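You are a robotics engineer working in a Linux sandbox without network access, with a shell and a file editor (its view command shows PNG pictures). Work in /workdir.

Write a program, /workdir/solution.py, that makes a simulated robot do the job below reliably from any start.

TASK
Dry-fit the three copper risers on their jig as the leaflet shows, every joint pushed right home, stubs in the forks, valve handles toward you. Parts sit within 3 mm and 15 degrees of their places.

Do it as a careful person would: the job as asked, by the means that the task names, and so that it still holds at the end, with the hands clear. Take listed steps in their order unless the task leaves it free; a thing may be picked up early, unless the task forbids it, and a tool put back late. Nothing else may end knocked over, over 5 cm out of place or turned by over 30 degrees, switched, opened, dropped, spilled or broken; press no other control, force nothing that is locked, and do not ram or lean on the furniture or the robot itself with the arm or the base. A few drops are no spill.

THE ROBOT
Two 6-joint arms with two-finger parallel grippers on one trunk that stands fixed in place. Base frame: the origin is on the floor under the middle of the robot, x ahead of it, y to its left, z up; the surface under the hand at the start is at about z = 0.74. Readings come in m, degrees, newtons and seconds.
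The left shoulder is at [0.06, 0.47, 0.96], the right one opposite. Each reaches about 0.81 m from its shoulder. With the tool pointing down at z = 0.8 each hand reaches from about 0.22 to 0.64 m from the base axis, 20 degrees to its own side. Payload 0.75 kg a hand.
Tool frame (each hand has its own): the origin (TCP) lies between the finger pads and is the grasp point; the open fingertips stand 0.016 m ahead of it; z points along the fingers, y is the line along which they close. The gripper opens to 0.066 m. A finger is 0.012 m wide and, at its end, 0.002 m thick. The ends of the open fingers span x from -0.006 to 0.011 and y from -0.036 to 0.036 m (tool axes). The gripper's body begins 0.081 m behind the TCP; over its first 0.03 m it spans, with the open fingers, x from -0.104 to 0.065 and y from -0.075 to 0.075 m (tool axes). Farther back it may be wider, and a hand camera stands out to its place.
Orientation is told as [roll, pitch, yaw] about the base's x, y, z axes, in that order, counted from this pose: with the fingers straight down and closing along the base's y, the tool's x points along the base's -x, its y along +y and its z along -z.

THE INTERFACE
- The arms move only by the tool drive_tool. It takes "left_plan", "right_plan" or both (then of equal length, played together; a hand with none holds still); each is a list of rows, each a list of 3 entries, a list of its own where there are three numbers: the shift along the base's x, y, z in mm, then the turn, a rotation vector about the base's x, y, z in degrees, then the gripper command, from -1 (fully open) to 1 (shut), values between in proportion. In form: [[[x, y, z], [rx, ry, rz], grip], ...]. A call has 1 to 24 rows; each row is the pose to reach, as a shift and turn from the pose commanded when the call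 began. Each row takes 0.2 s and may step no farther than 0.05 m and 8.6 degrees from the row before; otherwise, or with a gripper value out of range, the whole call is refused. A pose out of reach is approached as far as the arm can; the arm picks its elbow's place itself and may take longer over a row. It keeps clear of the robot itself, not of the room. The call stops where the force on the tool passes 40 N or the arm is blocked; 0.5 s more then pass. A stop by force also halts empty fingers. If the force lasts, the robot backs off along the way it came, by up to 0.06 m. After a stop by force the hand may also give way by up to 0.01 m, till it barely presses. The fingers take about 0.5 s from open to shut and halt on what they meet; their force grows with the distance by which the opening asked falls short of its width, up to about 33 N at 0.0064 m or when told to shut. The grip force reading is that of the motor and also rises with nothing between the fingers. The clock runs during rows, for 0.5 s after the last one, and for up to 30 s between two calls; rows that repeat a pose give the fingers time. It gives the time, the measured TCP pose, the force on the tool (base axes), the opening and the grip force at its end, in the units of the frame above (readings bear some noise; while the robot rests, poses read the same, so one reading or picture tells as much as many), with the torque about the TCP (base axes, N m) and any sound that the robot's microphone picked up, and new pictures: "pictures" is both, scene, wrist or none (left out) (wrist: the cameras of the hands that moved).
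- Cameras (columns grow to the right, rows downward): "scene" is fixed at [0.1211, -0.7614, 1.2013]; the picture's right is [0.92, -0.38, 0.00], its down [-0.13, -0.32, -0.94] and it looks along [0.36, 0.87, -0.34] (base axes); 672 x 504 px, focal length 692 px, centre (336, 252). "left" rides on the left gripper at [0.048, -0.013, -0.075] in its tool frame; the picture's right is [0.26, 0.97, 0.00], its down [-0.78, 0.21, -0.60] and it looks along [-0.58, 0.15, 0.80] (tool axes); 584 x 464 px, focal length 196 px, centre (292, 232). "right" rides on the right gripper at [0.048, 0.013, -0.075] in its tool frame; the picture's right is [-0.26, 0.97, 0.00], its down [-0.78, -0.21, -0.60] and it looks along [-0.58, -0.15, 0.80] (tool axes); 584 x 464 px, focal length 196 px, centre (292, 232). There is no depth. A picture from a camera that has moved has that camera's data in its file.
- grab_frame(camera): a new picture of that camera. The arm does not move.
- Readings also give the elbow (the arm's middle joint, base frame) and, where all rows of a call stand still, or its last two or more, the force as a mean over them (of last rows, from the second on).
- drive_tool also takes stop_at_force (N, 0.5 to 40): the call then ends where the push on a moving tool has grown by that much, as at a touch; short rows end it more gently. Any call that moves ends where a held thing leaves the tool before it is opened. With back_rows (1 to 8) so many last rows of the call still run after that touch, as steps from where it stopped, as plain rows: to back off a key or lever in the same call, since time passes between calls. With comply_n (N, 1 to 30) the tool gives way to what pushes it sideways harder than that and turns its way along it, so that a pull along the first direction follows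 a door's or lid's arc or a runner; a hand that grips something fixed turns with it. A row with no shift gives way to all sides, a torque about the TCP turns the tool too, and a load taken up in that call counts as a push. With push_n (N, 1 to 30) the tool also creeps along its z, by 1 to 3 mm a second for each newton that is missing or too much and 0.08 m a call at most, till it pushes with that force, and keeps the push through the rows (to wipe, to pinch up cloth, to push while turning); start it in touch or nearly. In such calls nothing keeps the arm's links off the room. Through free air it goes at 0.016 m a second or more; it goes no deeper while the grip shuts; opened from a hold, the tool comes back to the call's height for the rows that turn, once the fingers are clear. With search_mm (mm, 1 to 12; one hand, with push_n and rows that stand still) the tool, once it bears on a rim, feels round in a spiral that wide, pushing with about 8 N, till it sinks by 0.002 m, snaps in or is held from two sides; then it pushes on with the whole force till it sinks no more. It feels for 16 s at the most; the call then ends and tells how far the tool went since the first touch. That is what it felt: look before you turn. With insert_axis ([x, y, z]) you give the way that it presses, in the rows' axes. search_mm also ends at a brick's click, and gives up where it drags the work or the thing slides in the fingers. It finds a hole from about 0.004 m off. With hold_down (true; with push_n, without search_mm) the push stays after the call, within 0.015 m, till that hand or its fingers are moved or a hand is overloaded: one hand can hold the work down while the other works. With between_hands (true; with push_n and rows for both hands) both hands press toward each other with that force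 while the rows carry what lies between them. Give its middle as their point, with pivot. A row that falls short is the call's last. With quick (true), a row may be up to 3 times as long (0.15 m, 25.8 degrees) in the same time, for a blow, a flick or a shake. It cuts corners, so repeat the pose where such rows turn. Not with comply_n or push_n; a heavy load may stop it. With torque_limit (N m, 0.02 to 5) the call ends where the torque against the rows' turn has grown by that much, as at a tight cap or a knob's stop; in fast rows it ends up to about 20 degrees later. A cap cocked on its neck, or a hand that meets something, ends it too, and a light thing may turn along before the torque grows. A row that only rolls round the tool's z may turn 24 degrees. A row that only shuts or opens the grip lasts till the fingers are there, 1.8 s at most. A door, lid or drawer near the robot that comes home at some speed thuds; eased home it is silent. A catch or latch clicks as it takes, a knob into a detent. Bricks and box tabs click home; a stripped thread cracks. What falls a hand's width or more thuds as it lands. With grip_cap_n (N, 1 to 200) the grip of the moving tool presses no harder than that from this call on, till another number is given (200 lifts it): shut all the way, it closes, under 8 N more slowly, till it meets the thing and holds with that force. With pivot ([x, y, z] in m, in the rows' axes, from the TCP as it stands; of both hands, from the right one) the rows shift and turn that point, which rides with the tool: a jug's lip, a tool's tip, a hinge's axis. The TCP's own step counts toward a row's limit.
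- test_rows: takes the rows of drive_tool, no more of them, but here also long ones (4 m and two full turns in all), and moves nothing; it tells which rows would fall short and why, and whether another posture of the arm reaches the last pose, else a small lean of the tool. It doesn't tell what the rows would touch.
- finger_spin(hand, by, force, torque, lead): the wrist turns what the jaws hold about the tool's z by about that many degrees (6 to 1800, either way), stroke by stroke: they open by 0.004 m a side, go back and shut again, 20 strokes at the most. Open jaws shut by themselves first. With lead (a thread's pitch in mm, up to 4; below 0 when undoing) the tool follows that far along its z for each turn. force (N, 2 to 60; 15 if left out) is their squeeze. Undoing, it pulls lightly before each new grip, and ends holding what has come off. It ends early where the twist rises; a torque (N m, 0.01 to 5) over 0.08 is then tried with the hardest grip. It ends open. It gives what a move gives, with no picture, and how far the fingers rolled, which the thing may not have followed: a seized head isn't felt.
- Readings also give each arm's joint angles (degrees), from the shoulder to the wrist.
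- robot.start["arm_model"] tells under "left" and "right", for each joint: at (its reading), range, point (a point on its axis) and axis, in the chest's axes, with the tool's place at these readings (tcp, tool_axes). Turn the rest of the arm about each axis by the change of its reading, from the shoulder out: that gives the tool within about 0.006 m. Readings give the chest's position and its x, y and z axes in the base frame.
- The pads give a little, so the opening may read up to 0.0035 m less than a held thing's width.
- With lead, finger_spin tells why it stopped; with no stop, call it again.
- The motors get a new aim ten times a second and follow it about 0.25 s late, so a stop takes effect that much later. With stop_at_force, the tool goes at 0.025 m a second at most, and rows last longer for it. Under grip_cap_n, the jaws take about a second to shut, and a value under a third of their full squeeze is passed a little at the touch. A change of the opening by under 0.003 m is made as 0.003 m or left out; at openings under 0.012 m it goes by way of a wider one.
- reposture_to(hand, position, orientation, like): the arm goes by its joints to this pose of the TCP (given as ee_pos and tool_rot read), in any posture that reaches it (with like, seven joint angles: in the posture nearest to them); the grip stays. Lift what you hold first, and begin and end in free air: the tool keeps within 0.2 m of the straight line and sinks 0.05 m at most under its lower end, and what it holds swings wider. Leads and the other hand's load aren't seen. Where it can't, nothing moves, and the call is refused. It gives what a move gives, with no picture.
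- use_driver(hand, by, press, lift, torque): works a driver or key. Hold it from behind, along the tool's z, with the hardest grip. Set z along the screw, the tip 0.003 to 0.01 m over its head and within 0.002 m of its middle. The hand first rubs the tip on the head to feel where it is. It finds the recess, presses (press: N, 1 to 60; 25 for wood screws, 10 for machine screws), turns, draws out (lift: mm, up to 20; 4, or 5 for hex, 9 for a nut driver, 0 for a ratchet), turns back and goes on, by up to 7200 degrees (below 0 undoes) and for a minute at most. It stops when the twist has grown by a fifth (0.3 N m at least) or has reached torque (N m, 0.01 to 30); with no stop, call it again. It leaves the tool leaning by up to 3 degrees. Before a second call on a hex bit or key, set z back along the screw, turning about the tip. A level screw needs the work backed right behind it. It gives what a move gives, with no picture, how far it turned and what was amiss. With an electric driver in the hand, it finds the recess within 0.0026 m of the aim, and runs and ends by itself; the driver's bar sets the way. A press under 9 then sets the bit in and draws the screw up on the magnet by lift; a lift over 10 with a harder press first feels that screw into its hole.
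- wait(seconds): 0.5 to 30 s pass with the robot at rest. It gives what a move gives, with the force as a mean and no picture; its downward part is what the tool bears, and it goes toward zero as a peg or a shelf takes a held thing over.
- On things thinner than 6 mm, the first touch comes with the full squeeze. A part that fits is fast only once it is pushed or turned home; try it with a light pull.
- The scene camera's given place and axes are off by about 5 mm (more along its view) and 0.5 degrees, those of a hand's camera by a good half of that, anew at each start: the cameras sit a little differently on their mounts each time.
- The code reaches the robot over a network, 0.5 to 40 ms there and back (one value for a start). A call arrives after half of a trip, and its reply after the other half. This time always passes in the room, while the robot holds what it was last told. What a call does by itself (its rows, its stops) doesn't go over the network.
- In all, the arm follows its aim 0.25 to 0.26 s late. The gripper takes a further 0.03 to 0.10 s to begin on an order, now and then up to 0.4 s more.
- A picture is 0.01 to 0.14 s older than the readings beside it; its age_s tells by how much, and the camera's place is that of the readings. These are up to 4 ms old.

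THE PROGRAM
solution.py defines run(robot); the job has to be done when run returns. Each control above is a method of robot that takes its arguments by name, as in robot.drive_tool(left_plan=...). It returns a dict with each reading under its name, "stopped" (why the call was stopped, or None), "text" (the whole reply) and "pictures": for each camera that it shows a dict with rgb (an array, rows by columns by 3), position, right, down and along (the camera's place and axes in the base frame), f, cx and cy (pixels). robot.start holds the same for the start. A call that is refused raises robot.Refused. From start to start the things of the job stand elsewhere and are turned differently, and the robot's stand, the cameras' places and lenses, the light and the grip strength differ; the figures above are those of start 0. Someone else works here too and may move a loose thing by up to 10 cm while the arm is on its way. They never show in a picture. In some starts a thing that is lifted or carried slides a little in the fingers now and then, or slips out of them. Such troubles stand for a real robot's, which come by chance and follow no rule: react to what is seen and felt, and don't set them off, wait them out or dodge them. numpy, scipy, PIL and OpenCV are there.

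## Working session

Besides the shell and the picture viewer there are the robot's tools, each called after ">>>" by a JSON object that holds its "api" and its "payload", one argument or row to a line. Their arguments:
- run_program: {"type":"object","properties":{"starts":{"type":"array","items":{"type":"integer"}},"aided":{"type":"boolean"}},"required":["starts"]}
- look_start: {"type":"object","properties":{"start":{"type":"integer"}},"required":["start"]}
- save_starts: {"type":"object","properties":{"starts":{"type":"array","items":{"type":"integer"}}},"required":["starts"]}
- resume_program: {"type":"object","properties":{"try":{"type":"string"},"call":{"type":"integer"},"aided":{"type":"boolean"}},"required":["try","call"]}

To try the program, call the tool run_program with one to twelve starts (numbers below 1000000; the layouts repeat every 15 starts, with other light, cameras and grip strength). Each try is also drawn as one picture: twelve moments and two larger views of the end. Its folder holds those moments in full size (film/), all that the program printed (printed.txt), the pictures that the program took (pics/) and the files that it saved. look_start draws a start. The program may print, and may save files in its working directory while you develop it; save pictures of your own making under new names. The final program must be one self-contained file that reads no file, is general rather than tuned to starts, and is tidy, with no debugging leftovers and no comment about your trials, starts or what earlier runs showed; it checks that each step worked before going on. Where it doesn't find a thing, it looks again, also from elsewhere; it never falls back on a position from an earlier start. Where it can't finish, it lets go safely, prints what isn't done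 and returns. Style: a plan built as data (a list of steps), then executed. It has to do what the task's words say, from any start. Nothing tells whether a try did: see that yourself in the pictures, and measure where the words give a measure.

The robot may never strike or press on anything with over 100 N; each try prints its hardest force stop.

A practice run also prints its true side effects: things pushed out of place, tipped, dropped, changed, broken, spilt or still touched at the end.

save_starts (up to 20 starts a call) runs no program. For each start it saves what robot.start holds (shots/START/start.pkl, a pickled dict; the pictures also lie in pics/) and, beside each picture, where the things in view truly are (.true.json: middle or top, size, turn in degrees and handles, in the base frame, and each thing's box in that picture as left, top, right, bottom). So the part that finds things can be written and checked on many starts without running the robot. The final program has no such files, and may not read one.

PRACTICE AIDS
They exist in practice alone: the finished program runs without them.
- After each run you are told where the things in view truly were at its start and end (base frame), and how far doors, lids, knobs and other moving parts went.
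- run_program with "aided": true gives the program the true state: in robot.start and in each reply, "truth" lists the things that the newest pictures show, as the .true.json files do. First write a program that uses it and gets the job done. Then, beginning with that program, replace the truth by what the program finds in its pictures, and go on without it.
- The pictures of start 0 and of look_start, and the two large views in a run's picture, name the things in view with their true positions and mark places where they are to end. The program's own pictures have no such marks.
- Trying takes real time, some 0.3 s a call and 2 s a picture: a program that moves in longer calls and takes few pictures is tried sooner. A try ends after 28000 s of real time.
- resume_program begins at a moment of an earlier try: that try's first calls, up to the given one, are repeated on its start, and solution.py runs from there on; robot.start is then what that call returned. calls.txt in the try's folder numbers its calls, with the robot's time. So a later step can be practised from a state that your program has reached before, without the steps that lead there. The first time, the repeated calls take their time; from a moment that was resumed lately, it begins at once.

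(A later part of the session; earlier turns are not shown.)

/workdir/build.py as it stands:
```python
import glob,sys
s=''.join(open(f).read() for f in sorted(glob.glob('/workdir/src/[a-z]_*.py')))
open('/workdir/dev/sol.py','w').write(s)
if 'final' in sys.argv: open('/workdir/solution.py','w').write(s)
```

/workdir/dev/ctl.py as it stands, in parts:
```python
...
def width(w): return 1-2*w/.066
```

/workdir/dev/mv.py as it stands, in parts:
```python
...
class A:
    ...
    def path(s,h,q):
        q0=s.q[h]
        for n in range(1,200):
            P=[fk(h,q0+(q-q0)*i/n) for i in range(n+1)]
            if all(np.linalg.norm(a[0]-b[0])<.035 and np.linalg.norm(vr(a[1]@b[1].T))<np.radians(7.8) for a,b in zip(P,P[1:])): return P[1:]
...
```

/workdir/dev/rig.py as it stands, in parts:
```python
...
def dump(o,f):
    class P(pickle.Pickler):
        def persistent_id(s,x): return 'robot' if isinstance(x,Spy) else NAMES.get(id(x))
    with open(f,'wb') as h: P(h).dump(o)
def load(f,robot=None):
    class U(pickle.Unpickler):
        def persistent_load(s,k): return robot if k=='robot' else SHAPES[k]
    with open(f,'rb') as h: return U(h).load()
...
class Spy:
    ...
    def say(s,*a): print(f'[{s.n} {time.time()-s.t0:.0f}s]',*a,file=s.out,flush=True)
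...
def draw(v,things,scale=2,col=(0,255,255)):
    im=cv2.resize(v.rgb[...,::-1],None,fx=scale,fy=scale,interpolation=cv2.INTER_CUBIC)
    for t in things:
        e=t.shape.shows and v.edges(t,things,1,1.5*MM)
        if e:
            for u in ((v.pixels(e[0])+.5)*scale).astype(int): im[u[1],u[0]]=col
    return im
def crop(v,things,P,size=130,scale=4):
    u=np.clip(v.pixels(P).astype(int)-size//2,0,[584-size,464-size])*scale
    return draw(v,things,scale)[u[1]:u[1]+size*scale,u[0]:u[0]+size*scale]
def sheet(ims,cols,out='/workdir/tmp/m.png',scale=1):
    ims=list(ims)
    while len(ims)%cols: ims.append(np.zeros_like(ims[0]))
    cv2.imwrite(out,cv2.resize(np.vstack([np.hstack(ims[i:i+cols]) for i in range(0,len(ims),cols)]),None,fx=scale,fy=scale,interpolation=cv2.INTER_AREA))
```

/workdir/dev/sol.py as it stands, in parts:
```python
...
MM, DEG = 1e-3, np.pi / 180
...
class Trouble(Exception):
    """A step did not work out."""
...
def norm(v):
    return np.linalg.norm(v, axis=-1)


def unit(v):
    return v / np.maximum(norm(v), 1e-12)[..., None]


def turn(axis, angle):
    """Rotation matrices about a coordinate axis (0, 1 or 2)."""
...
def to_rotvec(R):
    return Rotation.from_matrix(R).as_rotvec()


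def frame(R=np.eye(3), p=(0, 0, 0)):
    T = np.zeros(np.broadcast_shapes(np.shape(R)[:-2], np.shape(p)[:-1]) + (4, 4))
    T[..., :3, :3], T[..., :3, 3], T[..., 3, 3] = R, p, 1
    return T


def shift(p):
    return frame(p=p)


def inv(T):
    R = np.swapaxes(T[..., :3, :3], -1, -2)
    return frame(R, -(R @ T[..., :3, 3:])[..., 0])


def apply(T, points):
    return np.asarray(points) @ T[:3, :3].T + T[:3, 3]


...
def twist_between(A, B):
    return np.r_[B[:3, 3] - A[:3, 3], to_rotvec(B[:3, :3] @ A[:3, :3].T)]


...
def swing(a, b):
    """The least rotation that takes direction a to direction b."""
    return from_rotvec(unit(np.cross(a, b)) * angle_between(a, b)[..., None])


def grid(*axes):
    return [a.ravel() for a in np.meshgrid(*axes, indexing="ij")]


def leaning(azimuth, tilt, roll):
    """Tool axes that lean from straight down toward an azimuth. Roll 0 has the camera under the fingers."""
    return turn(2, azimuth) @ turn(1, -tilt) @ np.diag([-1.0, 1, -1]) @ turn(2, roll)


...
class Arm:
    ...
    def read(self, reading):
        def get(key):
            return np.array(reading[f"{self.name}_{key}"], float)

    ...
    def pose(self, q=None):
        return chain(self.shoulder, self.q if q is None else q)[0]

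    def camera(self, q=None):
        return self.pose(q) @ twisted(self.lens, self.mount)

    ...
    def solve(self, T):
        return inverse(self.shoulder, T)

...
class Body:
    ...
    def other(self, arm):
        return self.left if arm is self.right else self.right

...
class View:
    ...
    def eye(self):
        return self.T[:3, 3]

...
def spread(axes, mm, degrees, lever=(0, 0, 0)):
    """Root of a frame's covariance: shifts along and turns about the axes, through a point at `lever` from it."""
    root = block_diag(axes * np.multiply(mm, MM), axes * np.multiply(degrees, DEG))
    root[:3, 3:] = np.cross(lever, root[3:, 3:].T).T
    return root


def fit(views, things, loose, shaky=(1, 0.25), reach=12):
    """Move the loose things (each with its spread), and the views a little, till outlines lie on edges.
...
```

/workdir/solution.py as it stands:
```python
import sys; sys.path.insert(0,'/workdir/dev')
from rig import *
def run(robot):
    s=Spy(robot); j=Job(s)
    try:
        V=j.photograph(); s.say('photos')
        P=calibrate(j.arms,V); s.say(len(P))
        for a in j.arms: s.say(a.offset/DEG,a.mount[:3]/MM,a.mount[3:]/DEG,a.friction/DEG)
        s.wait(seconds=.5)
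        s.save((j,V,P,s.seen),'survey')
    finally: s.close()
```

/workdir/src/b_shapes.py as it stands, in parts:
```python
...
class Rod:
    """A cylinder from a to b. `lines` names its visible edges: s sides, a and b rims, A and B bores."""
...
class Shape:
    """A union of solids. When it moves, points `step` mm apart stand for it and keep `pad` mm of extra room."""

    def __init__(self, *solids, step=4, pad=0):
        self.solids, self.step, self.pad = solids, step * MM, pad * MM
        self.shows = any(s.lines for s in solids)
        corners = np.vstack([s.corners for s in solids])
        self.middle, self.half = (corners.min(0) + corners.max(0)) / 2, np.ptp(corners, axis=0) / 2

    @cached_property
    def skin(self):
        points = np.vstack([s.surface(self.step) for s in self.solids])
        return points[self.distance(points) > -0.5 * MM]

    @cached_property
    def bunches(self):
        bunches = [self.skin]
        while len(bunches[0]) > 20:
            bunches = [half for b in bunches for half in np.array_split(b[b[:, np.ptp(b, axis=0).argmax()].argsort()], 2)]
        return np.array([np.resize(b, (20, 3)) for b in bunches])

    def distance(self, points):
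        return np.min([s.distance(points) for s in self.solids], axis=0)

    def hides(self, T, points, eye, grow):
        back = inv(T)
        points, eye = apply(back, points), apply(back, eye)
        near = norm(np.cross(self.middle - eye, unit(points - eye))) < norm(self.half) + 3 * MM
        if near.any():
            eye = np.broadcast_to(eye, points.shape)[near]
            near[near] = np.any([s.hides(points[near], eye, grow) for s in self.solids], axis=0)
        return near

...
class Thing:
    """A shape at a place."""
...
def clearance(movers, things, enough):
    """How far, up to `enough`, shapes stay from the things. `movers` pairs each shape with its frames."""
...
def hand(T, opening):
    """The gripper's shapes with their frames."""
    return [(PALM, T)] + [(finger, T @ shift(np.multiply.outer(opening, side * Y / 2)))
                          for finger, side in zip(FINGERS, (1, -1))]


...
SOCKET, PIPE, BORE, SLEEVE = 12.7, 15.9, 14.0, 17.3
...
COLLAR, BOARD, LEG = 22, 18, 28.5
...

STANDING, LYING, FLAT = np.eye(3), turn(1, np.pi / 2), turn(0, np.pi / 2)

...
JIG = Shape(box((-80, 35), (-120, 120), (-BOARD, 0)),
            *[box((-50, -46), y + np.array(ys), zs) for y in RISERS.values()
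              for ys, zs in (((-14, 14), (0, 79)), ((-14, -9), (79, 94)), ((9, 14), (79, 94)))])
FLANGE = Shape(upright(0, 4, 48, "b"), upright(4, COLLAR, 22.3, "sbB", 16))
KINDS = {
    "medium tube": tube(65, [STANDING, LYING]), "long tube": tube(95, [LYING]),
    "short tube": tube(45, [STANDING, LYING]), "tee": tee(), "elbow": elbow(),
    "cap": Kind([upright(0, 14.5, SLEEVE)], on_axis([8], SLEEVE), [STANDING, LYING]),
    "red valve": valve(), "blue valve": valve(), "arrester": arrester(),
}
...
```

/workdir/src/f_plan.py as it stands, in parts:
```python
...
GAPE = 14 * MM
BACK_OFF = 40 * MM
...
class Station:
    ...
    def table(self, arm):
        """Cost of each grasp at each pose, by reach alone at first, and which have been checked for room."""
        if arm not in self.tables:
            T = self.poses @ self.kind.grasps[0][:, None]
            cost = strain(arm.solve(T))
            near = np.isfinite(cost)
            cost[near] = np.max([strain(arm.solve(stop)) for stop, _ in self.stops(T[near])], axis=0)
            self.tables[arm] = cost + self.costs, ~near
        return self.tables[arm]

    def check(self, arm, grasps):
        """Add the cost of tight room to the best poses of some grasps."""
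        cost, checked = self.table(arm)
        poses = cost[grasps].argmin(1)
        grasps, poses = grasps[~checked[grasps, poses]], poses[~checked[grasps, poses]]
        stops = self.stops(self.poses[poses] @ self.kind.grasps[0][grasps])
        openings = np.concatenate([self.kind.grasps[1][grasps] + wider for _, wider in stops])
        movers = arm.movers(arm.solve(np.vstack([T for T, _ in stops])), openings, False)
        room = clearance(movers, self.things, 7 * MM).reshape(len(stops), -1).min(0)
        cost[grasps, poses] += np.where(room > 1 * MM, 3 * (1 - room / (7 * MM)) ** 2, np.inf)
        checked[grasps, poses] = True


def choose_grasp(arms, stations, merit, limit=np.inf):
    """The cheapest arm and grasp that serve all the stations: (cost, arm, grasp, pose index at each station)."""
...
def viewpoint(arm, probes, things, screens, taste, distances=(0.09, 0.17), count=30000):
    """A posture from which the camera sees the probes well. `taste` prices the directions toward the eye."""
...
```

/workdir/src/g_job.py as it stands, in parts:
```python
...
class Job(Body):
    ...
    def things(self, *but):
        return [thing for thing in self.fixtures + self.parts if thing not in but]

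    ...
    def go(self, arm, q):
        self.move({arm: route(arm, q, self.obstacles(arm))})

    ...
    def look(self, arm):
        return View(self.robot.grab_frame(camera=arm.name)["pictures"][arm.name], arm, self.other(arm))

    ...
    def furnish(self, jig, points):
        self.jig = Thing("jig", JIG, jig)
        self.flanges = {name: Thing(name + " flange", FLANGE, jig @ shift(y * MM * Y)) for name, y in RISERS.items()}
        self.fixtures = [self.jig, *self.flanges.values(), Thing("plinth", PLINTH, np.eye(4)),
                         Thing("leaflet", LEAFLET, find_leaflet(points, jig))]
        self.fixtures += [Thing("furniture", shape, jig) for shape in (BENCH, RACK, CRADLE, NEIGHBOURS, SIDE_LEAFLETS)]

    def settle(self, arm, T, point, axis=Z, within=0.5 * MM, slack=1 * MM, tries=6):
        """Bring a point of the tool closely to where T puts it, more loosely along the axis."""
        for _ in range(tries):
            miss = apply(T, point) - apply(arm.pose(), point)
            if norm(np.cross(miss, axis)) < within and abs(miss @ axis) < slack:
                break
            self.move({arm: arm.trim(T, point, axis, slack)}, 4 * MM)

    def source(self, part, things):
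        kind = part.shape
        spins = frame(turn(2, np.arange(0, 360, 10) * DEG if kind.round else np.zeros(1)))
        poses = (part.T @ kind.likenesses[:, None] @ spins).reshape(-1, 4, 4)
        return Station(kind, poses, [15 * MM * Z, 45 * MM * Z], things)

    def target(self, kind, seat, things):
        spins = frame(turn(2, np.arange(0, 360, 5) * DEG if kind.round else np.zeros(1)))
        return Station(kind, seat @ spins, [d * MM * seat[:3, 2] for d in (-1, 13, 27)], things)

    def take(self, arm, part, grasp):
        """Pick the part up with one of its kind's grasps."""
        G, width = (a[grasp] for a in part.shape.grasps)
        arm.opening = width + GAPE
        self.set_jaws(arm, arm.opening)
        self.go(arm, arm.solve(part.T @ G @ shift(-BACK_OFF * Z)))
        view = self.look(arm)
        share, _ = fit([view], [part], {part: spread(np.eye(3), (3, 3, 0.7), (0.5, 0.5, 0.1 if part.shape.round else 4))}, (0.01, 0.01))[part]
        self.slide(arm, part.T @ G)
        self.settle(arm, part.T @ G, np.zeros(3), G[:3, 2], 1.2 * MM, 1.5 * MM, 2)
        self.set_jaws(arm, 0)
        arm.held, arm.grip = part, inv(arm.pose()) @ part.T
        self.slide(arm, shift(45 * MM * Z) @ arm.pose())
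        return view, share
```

View /workdir/tmp/m.png

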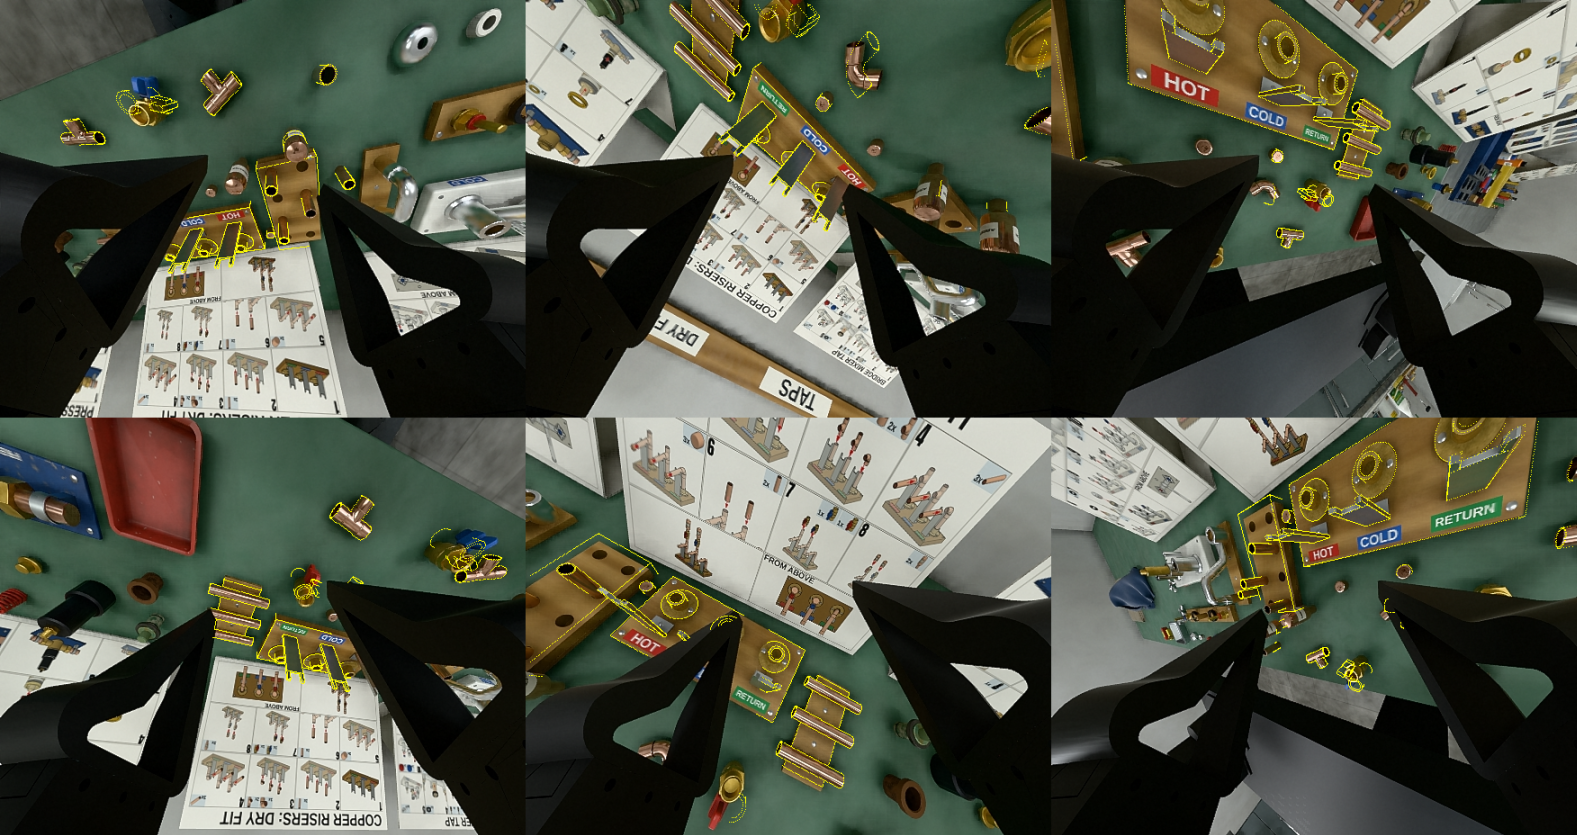

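```bash
cd /workdir; python3 - <<'EOF'
s=open('src/b_shapes.py').read()
a=s.index('    @cached_property\n    def grasps'); b=s.index('STANDING, LYING')
s=s[:a]+'''    @cached_property
    def grasps(self):
        """The ways to hold the part with no other touch: tool frame, width held, and the middle of the hold."""
        rows = []
        for middle, axis, diameter in self.holds:
            spin, lean, depth = grid([0] if self.round else np.arange(0, 360, 10), np.arange(-170, 181, 10), (2, 9))
            R = swing(Z, axis) @ turn(2, spin * DEG) @ leaning(0, lean * DEG, 0)
            rows += [(T, diameter * MM, middle * MM) for T in frame(R, (middle - R[:, :, 2] * depth[:, None]) * MM)]
        grasps = np.rec.array(rows, dtype=[("tool", float, (4, 4)), ("width", float), ("middle", float, 3)])
        for back, wider, need in ((0, 0, -0.3), (0, 10, 2), (15, 10, 2), (30, 10, 2)):
            movers = hand(grasps.tool @ shift(-back * MM * Z), grasps.width + wider * MM)
            grasps = grasps[clearance(movers, [Thing("", self, np.eye(4))], 3 * MM) > need * MM]
        return grasps


'''+s[b:]
open('src/b_shapes.py','w').write(s)
s=open('src/f_plan.py').read()
s=s.replace("self.kind.grasps[0][:, None]","self.kind.grasps.tool[:, None]").replace("self.kind.grasps[0][grasps]","self.kind.grasps.tool[grasps]").replace("self.kind.grasps[1][grasps]","self.kind.grasps.width[grasps]")
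open('src/f_plan.py','w').write(s)
s=open('src/g_job.py').read()
s=s.replace("G, width = (a[grasp] for a in part.shape.grasps)\n        arm.opening = width + GAPE","G = grasp.tool\n        arm.opening = grasp.width + GAPE")
s=s.replace("self.settle(arm, part.T @ G, np.zeros(3), G[:3, 2], 1.2 * MM, 1.5 * MM, 2)","self.settle(arm, part.T @ G, np.zeros(3), (part.T @ G)[:3, 2], 1.2 * MM, 1.5 * MM, 2)")
s+='''
    def watch(self, arm, part, base, seat, avoid=()):
        """Put the other hand where it sees the joint from the side, across the holding hand's own line of sight."""
        observer, axis = self.other(arm), seat[:3, 2]
        tool, mouth = seat @ inv(arm.grip), seat[:3, 3] + SOCKET * MM * axis
        stops = [shift(d * MM * axis) @ tool for d in (0, 27)] + [tool @ shift(-BACK_OFF * Z)]
        holder = [thing for T in stops for thing in arm.things(arm.solve(T))]
        ring = np.c_[np.cos(np.arange(6) * np.pi / 3), np.sin(np.arange(6) * np.pi / 3), np.zeros(6)] * 9 * MM
        probes = np.vstack([apply(seat, ring + z * MM * Z) for z in (6, 12, 18, 24)])
        sights = [unit(np.cross(axis, np.cross(eye - mouth, axis))) for eye in (arm.camera(arm.solve(tool))[:3, 3], *avoid)]
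        ghost = Thing(part.name, part.shape, shift(18 * MM * axis) @ seat)
        q = viewpoint(observer, probes, self.things(part) + holder + [ghost],
                      self.things(part, base) + arm.things(arm.solve(shift(16 * MM * axis) @ tool)),
                      lambda way: 4 * (way @ axis - 0.15) ** 2 + sum(4 * (way @ sight) ** 2 for sight in sights))
        if q is None:
            raise Trouble("no place to watch the joint from")
        self.go(observer, q)
'''
open('src/g_job.py','w').write(s)
EOF
cat > dev/lab.py <<'EOF'
from rig import *
TN={'medium cut':'medium tube','long cut':'long tube','short cut':'short tube','tee':'tee','elbow':'elbow','end cap':'cap','red-':'red valve','blue-':'blue valve','arrester':'arrester'}
def kind_of(t): return next(v for k,v in TN.items() if k in t['name'])
def truth_parts(T):
    out=[]
    for t in T:
        n=kind_of(t); k=KINDS[n]; c=np.array(t['centre']); yaw=t['yaw']*DEG
        R=turn(2,yaw+{'long tube':90,'tee':180,'elbow':90,'red valve':90,'blue valve':90}.get(n,0)*DEG)@k.rests[0][:3,:3]
        out.append(Thing(n,k,frame(R,c-R@(k.middle*([0,0,1] if 'valve' in n else 1)))))
    return out
def mate(name,base,j):
    z={'flange':COLLAR,'medium tube':65,'long tube':95,'short tube':45,'tee':50,'valve':49}
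    if name=='long tube':
        leg,h=(25,25) if base.name=='tee' else (LEG,LEG)
        return base.T@frame(turn(1,-np.pi/2),np.array([SOCKET-leg,0,h])*MM)
    T=base.T@shift((next(v for k,v in z.items() if k in base.name)-SOCKET)*MM*Z)
    if name!='cap': T[:3,:3]=swing(j.jig.T[:3,2],T[:3,2])@j.jig.T[:3,:3]
    return T
def rel(part,seat):
    T=inv(seat)@part.T; return T[:3,3]/MM-[0,0,SOCKET],(to_rotvec(T[:3,:3]) if not part.shape.round else np.r_[np.cross(Z,T[:3,2])[:2],0])/DEG
def measure(j,arm,part,base,wide=1.,views=None,tag=None):
    "fits part and base; returns seat in the arm's own terms"
    V=views or [j.look(arm),j.look(j.other(arm))]; T0=V[0].T; tool=arm.pose(); b0=base.T
    lever=apply(tool,9*MM*Z)-part.T[:3,3]
    loose={part:spread(tool[:3,:3],np.array([2,1,2])*wide,np.array([2,3,2])*wide,lever),base:spread(np.eye(3),.5,.3)}
    r=fit(V,[t for t in j.things() if t.name not in('furniture',)],loose)
    back=T0@inv(V[0].T); out=rel(part,mate(part.name,base,j))
    j.robot.say('  measure',tag,*out,'share',np.array([r[part][0],r[base][0]]),'sd',norm(r[part][1])[:3]/MM,'base moved',twist_between(b0,base.T)[:3]/MM,'cam',twist_between(T0,V[0].T)[:3]/MM)
    if tag: sheet([crop(v,j.things(),part.T[:3,3]) for v in V],len(V),f'{tag}.png'); dump((V,j.things()),f'{tag}.pkl')
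    if arm.held: arm.grip=inv(tool)@back@part.T
    return back@mate(part.name,base,j),V
def merit(kind,lever=1/15,perp=0):
    g=kind.grasps; depth=((g.middle-g.tool[:,:3,3])*g.tool[:,:3,2]).sum(1)
    return norm(g.middle)/MM*lever+(depth>5*MM)*.7+4*g.tool[:,2,1]**2+perp*g.tool[:,2,2]**2
def plan(j,part,seat,m,arms=None):
    th=j.things(part); t=time.time(); S=[j.source(part,th),j.target(part.shape,seat,th)]
    best=choose_grasp(arms or j.arms,S,m)
    if best is None: return None
    c,arm,g,(a,b)=best; G=part.shape.grasps[g]; T=S[1].poses[b]@G.tool
    info=f"cost {c:.1f} {arm.name} hold {G.middle/MM} tool z {T[:3,2]} x {T[:3,0]} q {arm.solve(T)/DEG} pick z {(S[0].poses[a]@G.tool)[:3,2]} {time.time()-t:.1f}s"
    return arm,G,S[0].poses[a],S[1].poses[b],info
def world(j,V,P,seen,at=(.545,0,.758)):
    J=Thing('j',Shape(*JIG.solids,*[Rod(s.a/MM+[0,y,0],s.b/MM+[0,y,0],s.radius*2/MM,s.lines,16) for s in FLANGE.solids for y in (80,0,-80)]),shift(at))
    fit(V,[J],{J:spread(np.eye(3),3,.5)},(.3,.08)); j.furnish(J.T,P); j.D=J.T@shift(-np.array(at)); j.parts=truth_parts(seen)
    for p in j.parts: p.T=j.D@p.T
def nearest(j,name,p): return min((t for t in j.parts if t.name==name),key=lambda t:norm(t.middle[:2]-p))
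EOF
python3 build.py; cat > tmp/w2.py <<'EOF'
import sys; sys.path.insert(0,'/workdir/dev')
from lab import *
j,V,P,seen=load('runs/015_start6/survey.pkl')
seen+=[dict(name='end cap',centre=[.425,.062,.747],yaw=0),dict(name='arrester',centre=[.409,.118,.78],yaw=0)]
world(j,V,P,seen); dump(j,'tmp/j6.pkl')
sheet([draw(V[i],j.things(),1) for i in (0,3,7,10,13,17)],3,scale=.9)
for p in j.parts:
  if p.name=='medium tube':
    for f in j.flanges.values():
        r=plan(j,p,mate(p.name,f,j),merit(p.shape)); print(p.middle,f.name,r and r[-1])
EOF
python3 tmp/w2.py
```

```text
[0.41 0.17 0.78] hot flange cost 3.1 left hold [ 0.  0. 45.] tool z [-0.04 -0.5  -0.87] x [-0.07 -0.86  0.5 ] q [ -30.38   55.96   51.29  -30.34   62.19 -103.96] pick z [-0.    0.5  -0.86] 5.7s
[0.41 0.17 0.78] cold flange cost 4.3 left hold [ 0.  0. 59.] tool z [ 0.06 -0.64 -0.77] x [ 0.07 -0.76  0.64] q [ -35.75   60.03   44.43  -37.02   52.94 -114.34] pick z [-0.6  -0.22 -0.77] 5.9s
[0.41 0.17 0.78] return flange cost 5.7 right hold [ 0.  0. 59.] tool z [ 0.14  0.86 -0.5 ] x [-0.08 -0.49 -0.87] q [  25.18   48.4    79.07   82.46   45.98 -115.03] pick z [-0.01  0.87 -0.5 ] 2.3s
[0.45 0.22 0.78] hot flange cost 3.0 left hold [ 0.  0. 45.] tool z [-0.05 -0.64 -0.77] x [-0.06 -0.77  0.64] q [-27.71  54.75  57.78 -43.87  58.06 -92.22] pick z [ 0.49  0.42 -0.76] 5.6s
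[0.45 0.22 0.78] cold flange cost 4.3 left hold [ 0.  0. 59.] tool z [ 0.06 -0.64 -0.77] x [ 0.07 -0.76  0.64] q [ -35.75   60.03   44.43  -37.02   52.94 -114.34] pick z [ 0.64  0.01 -0.76] 5.9s
[0.45 0.22 0.78] return flange None
[0.5  0.17 0.78] hot flange cost 3.0 left hold [ 0.  0. 45.] tool z [ 0.01 -0.64 -0.77] x [-0.01  0.77 -0.64] q [-28.22  52.43  62.43 -44.74  52.84  85.39] pick z [-0.31 -0.56 -0.77] 5.1s
[0.5  0.17 0.78] cold flange cost 4.3 left hold [ 0.  0. 59.] tool z [ 0.06 -0.64 -0.77] x [ 0.07 -0.76  0.64] q [ -35.75   60.03   44.43  -37.02   52.94 -114.34] pick z [ 0.63  0.12 -0.76] 5.6s
[0.5  0.17 0.78] return flange None
```

View /workdir/tmp/m.png

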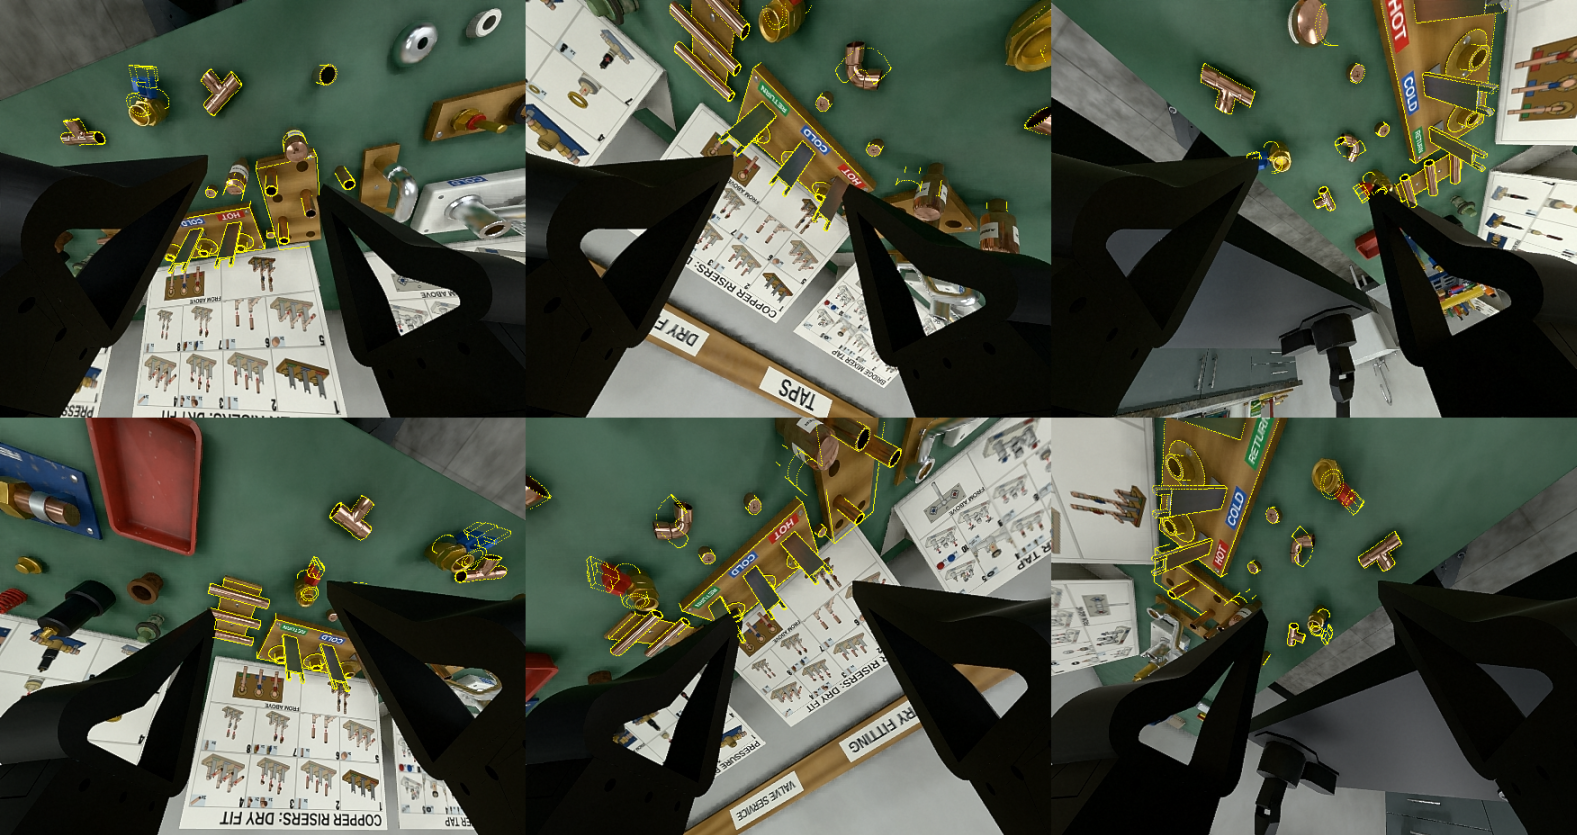

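```bash
cd /workdir; ls; wc -l src/*.py dev/*.py; cat build.py; cat src/a_base.py
```

```text
build.py
dev
pics
runs
shots
solution.py
src
start0
tmp
   146 src/a_base.py
   289 src/b_shapes.py
   208 src/c_arms.py
   124 src/d_vision.py
    77 src/e_survey.py
   132 src/f_plan.py
   101 src/g_job.py
    53 dev/cal.py
    14 dev/cal45.py
    17 dev/col.py
    93 dev/ctl.py
    53 dev/dims.py
    79 dev/fit.py
    34 dev/fiterr.py
    27 dev/fitsag.py
   104 dev/geo.py
    49 dev/kin.py
    46 dev/lab.py
    27 dev/load.py
    17 dev/mont.py
    43 dev/mv.py
    17 dev/ortho.py
    19 dev/plot.py
    52 dev/rig.py
    93 dev/sfm.py
  1077 dev/sol.py
  2991 total
import glob,sys
s=''.join(open(f).read() for f in sorted(glob.glob('/workdir/src/[a-z]_*.py')))
open('/workdir/dev/sol.py','w').write(s)
if 'final' in sys.argv: open('/workdir/solution.py','w').write(s)
"""Dry-fits the three copper risers on their jig.

Both hands first photograph the bench. The pictures calibrate the arms and give the places of the jig, the
leaflet and the parts. Then the steps in PLAN are done in turn: one hand brings a part to its joint, the other
hand's camera measures part and joint, and the part is eased in, pushed home and checked in new pictures.

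Lengths are in metres and angles in radians, except in the tables of shapes (mm) and where a name says degrees.
"""
import itertools
from functools import cached_property

import cv2
import numpy as np
from scipy import ndimage, sparse
from scipy.linalg import block_diag
from scipy.sparse.csgraph import connected_components, dijkstra
from scipy.sparse.linalg import spsolve
from scipy.spatial import ConvexHull
from scipy.spatial.transform import Rotation

MM, DEG = 1e-3, np.pi / 180
X, Y, Z = np.eye(3)
RNG = np.random.default_rng(0)


class Trouble(Exception):
    """A step did not work out."""


# ---------------------------------------------------------------- frames

def norm(v):
    return np.linalg.norm(v, axis=-1)


def unit(v):
    return v / np.maximum(norm(v), 1e-12)[..., None]


def turn(axis, angle):
    """Rotation matrices about a coordinate axis (0, 1 or 2)."""
    c, s = np.cos(angle), np.sin(angle)
    i, j = (axis + 1) % 3, (axis + 2) % 3
    R = np.zeros(np.shape(angle) + (3, 3))
    R[..., axis, axis], R[..., i, i], R[..., j, j], R[..., j, i], R[..., i, j] = 1, c, c, s, -s
    return R


def from_rotvec(w):
    return Rotation.from_rotvec(w).as_matrix()


def to_rotvec(R):
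    return Rotation.from_matrix(R).as_rotvec()


def frame(R=np.eye(3), p=(0, 0, 0)):
    T = np.zeros(np.broadcast_shapes(np.shape(R)[:-2], np.shape(p)[:-1]) + (4, 4))
    T[..., :3, :3], T[..., :3, 3], T[..., 3, 3] = R, p, 1
    return T


def shift(p):
    return frame(p=p)


def inv(T):
    R = np.swapaxes(T[..., :3, :3], -1, -2)
    return frame(R, -(R @ T[..., :3, 3:])[..., 0])


def apply(T, points):
    return np.asarray(points) @ T[:3, :3].T + T[:3, 3]


def placed(T, points):
    """Points carried by frames, one frame to each point."""
    return (T[..., :3, :3] @ np.asarray(points)[..., None])[..., 0] + T[..., :3, 3]


def twisted(T, x):
    """T shifted by x[:3] and turned about its own origin by x[3:]."""
    return frame(from_rotvec(x[3:]) @ T[:3, :3], T[:3, 3] + x[:3])


def twist_between(A, B):
    return np.r_[B[:3, 3] - A[:3, 3], to_rotvec(B[:3, :3] @ A[:3, :3].T)]


def angle_between(a, b):
    return np.arccos(np.clip((unit(a) * unit(b)).sum(-1), -1, 1))


def swing(a, b):
    """The least rotation that takes direction a to direction b."""
    return from_rotvec(unit(np.cross(a, b)) * angle_between(a, b)[..., None])


def grid(*axes):
    return [a.ravel() for a in np.meshgrid(*axes, indexing="ij")]


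def leaning(azimuth, tilt, roll):
    """Tool axes that lean from straight down toward an azimuth. Roll 0 has the camera under the fingers."""
    return turn(2, azimuth) @ turn(1, -tilt) @ np.diag([-1.0, 1, -1]) @ turn(2, roll)


# ---------------------------------------------------------------- arm kinematics

UPPER, FORE, HAND, CRANK = np.hypot(0.3, 0.06), 0.3, 0.1997, np.arctan2(0.06, 0.3)
TOOL_AXES = turn(1, np.pi / 2)
LOWEST = np.radians([-120, -80, 20, -171, 12, -171])
HIGHEST = np.radians([120, 67, 165, 171, 120, 171])


def chain(shoulder, q):
    """Tool frame, and a point and the direction of each joint's axis."""
    q = np.moveaxis(q, -1, 0)
    waist = turn(2, q[0])
    elbow = shoulder + (waist @ turn(1, q[1] + CRANK))[..., 2] * UPPER
    fore = waist @ turn(1, q[1] + q[2] - np.pi / 2) @ turn(0, q[3])
    wrist = elbow + fore[..., 0] * FORE
    hand = fore @ turn(1, q[4]) @ turn(0, q[5])
    base = shoulder + 0 * elbow
    points = np.stack([base, base, elbow, wrist, wrist, wrist], -2)
    axes = np.stack([waist[..., 2], waist[..., 1], waist[..., 1], fore[..., 0], fore[..., 1], hand[..., 0]], -2)
    return frame(hand @ TOOL_AXES, wrist + hand[..., 0] * HAND), points, axes


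def inverse(shoulder, T):
    """Joint angles for tool frames, with the wrist bent the positive way; NaN out of reach."""
    w = T[..., :3, 3] - T[..., :3, 2] * HAND - shoulder
    cosine = (norm(w) ** 2 - UPPER ** 2 - FORE ** 2) / (2 * UPPER * FORE)
    bend = np.arccos(np.where(np.abs(cosine) < 1, cosine, np.nan))
    waist = np.arctan2(w[..., 1], w[..., 0])
    lift = np.arctan2(norm(w[..., :2]), w[..., 2]) - np.arctan2(FORE * np.sin(bend), UPPER + FORE * cosine)
    M = turn(1, np.pi / 2 - lift - bend) @ turn(2, -waist) @ T[..., :3, :3] @ TOOL_AXES.T
    return np.stack([waist, lift - CRANK, bend + CRANK, np.arctan2(M[..., 1, 0], -M[..., 2, 0]),
                     np.arccos(M[..., 0, 0].clip(-1, 1)), np.arctan2(M[..., 0, 1], M[..., 0, 2])], -1)


def strain(q):
    """How awkward postures are: 0 well inside the joints' ranges, infinite outside."""
    room = np.nan_to_num(np.minimum(q - LOWEST, HIGHEST - q), nan=-1) / DEG
    cost = (np.clip(1 - room / [20, 15, 30, 15, 15, 15], 0, 1) ** 2).sum(-1)
    return np.where(room.min(-1) > 0, cost, np.inf)
```

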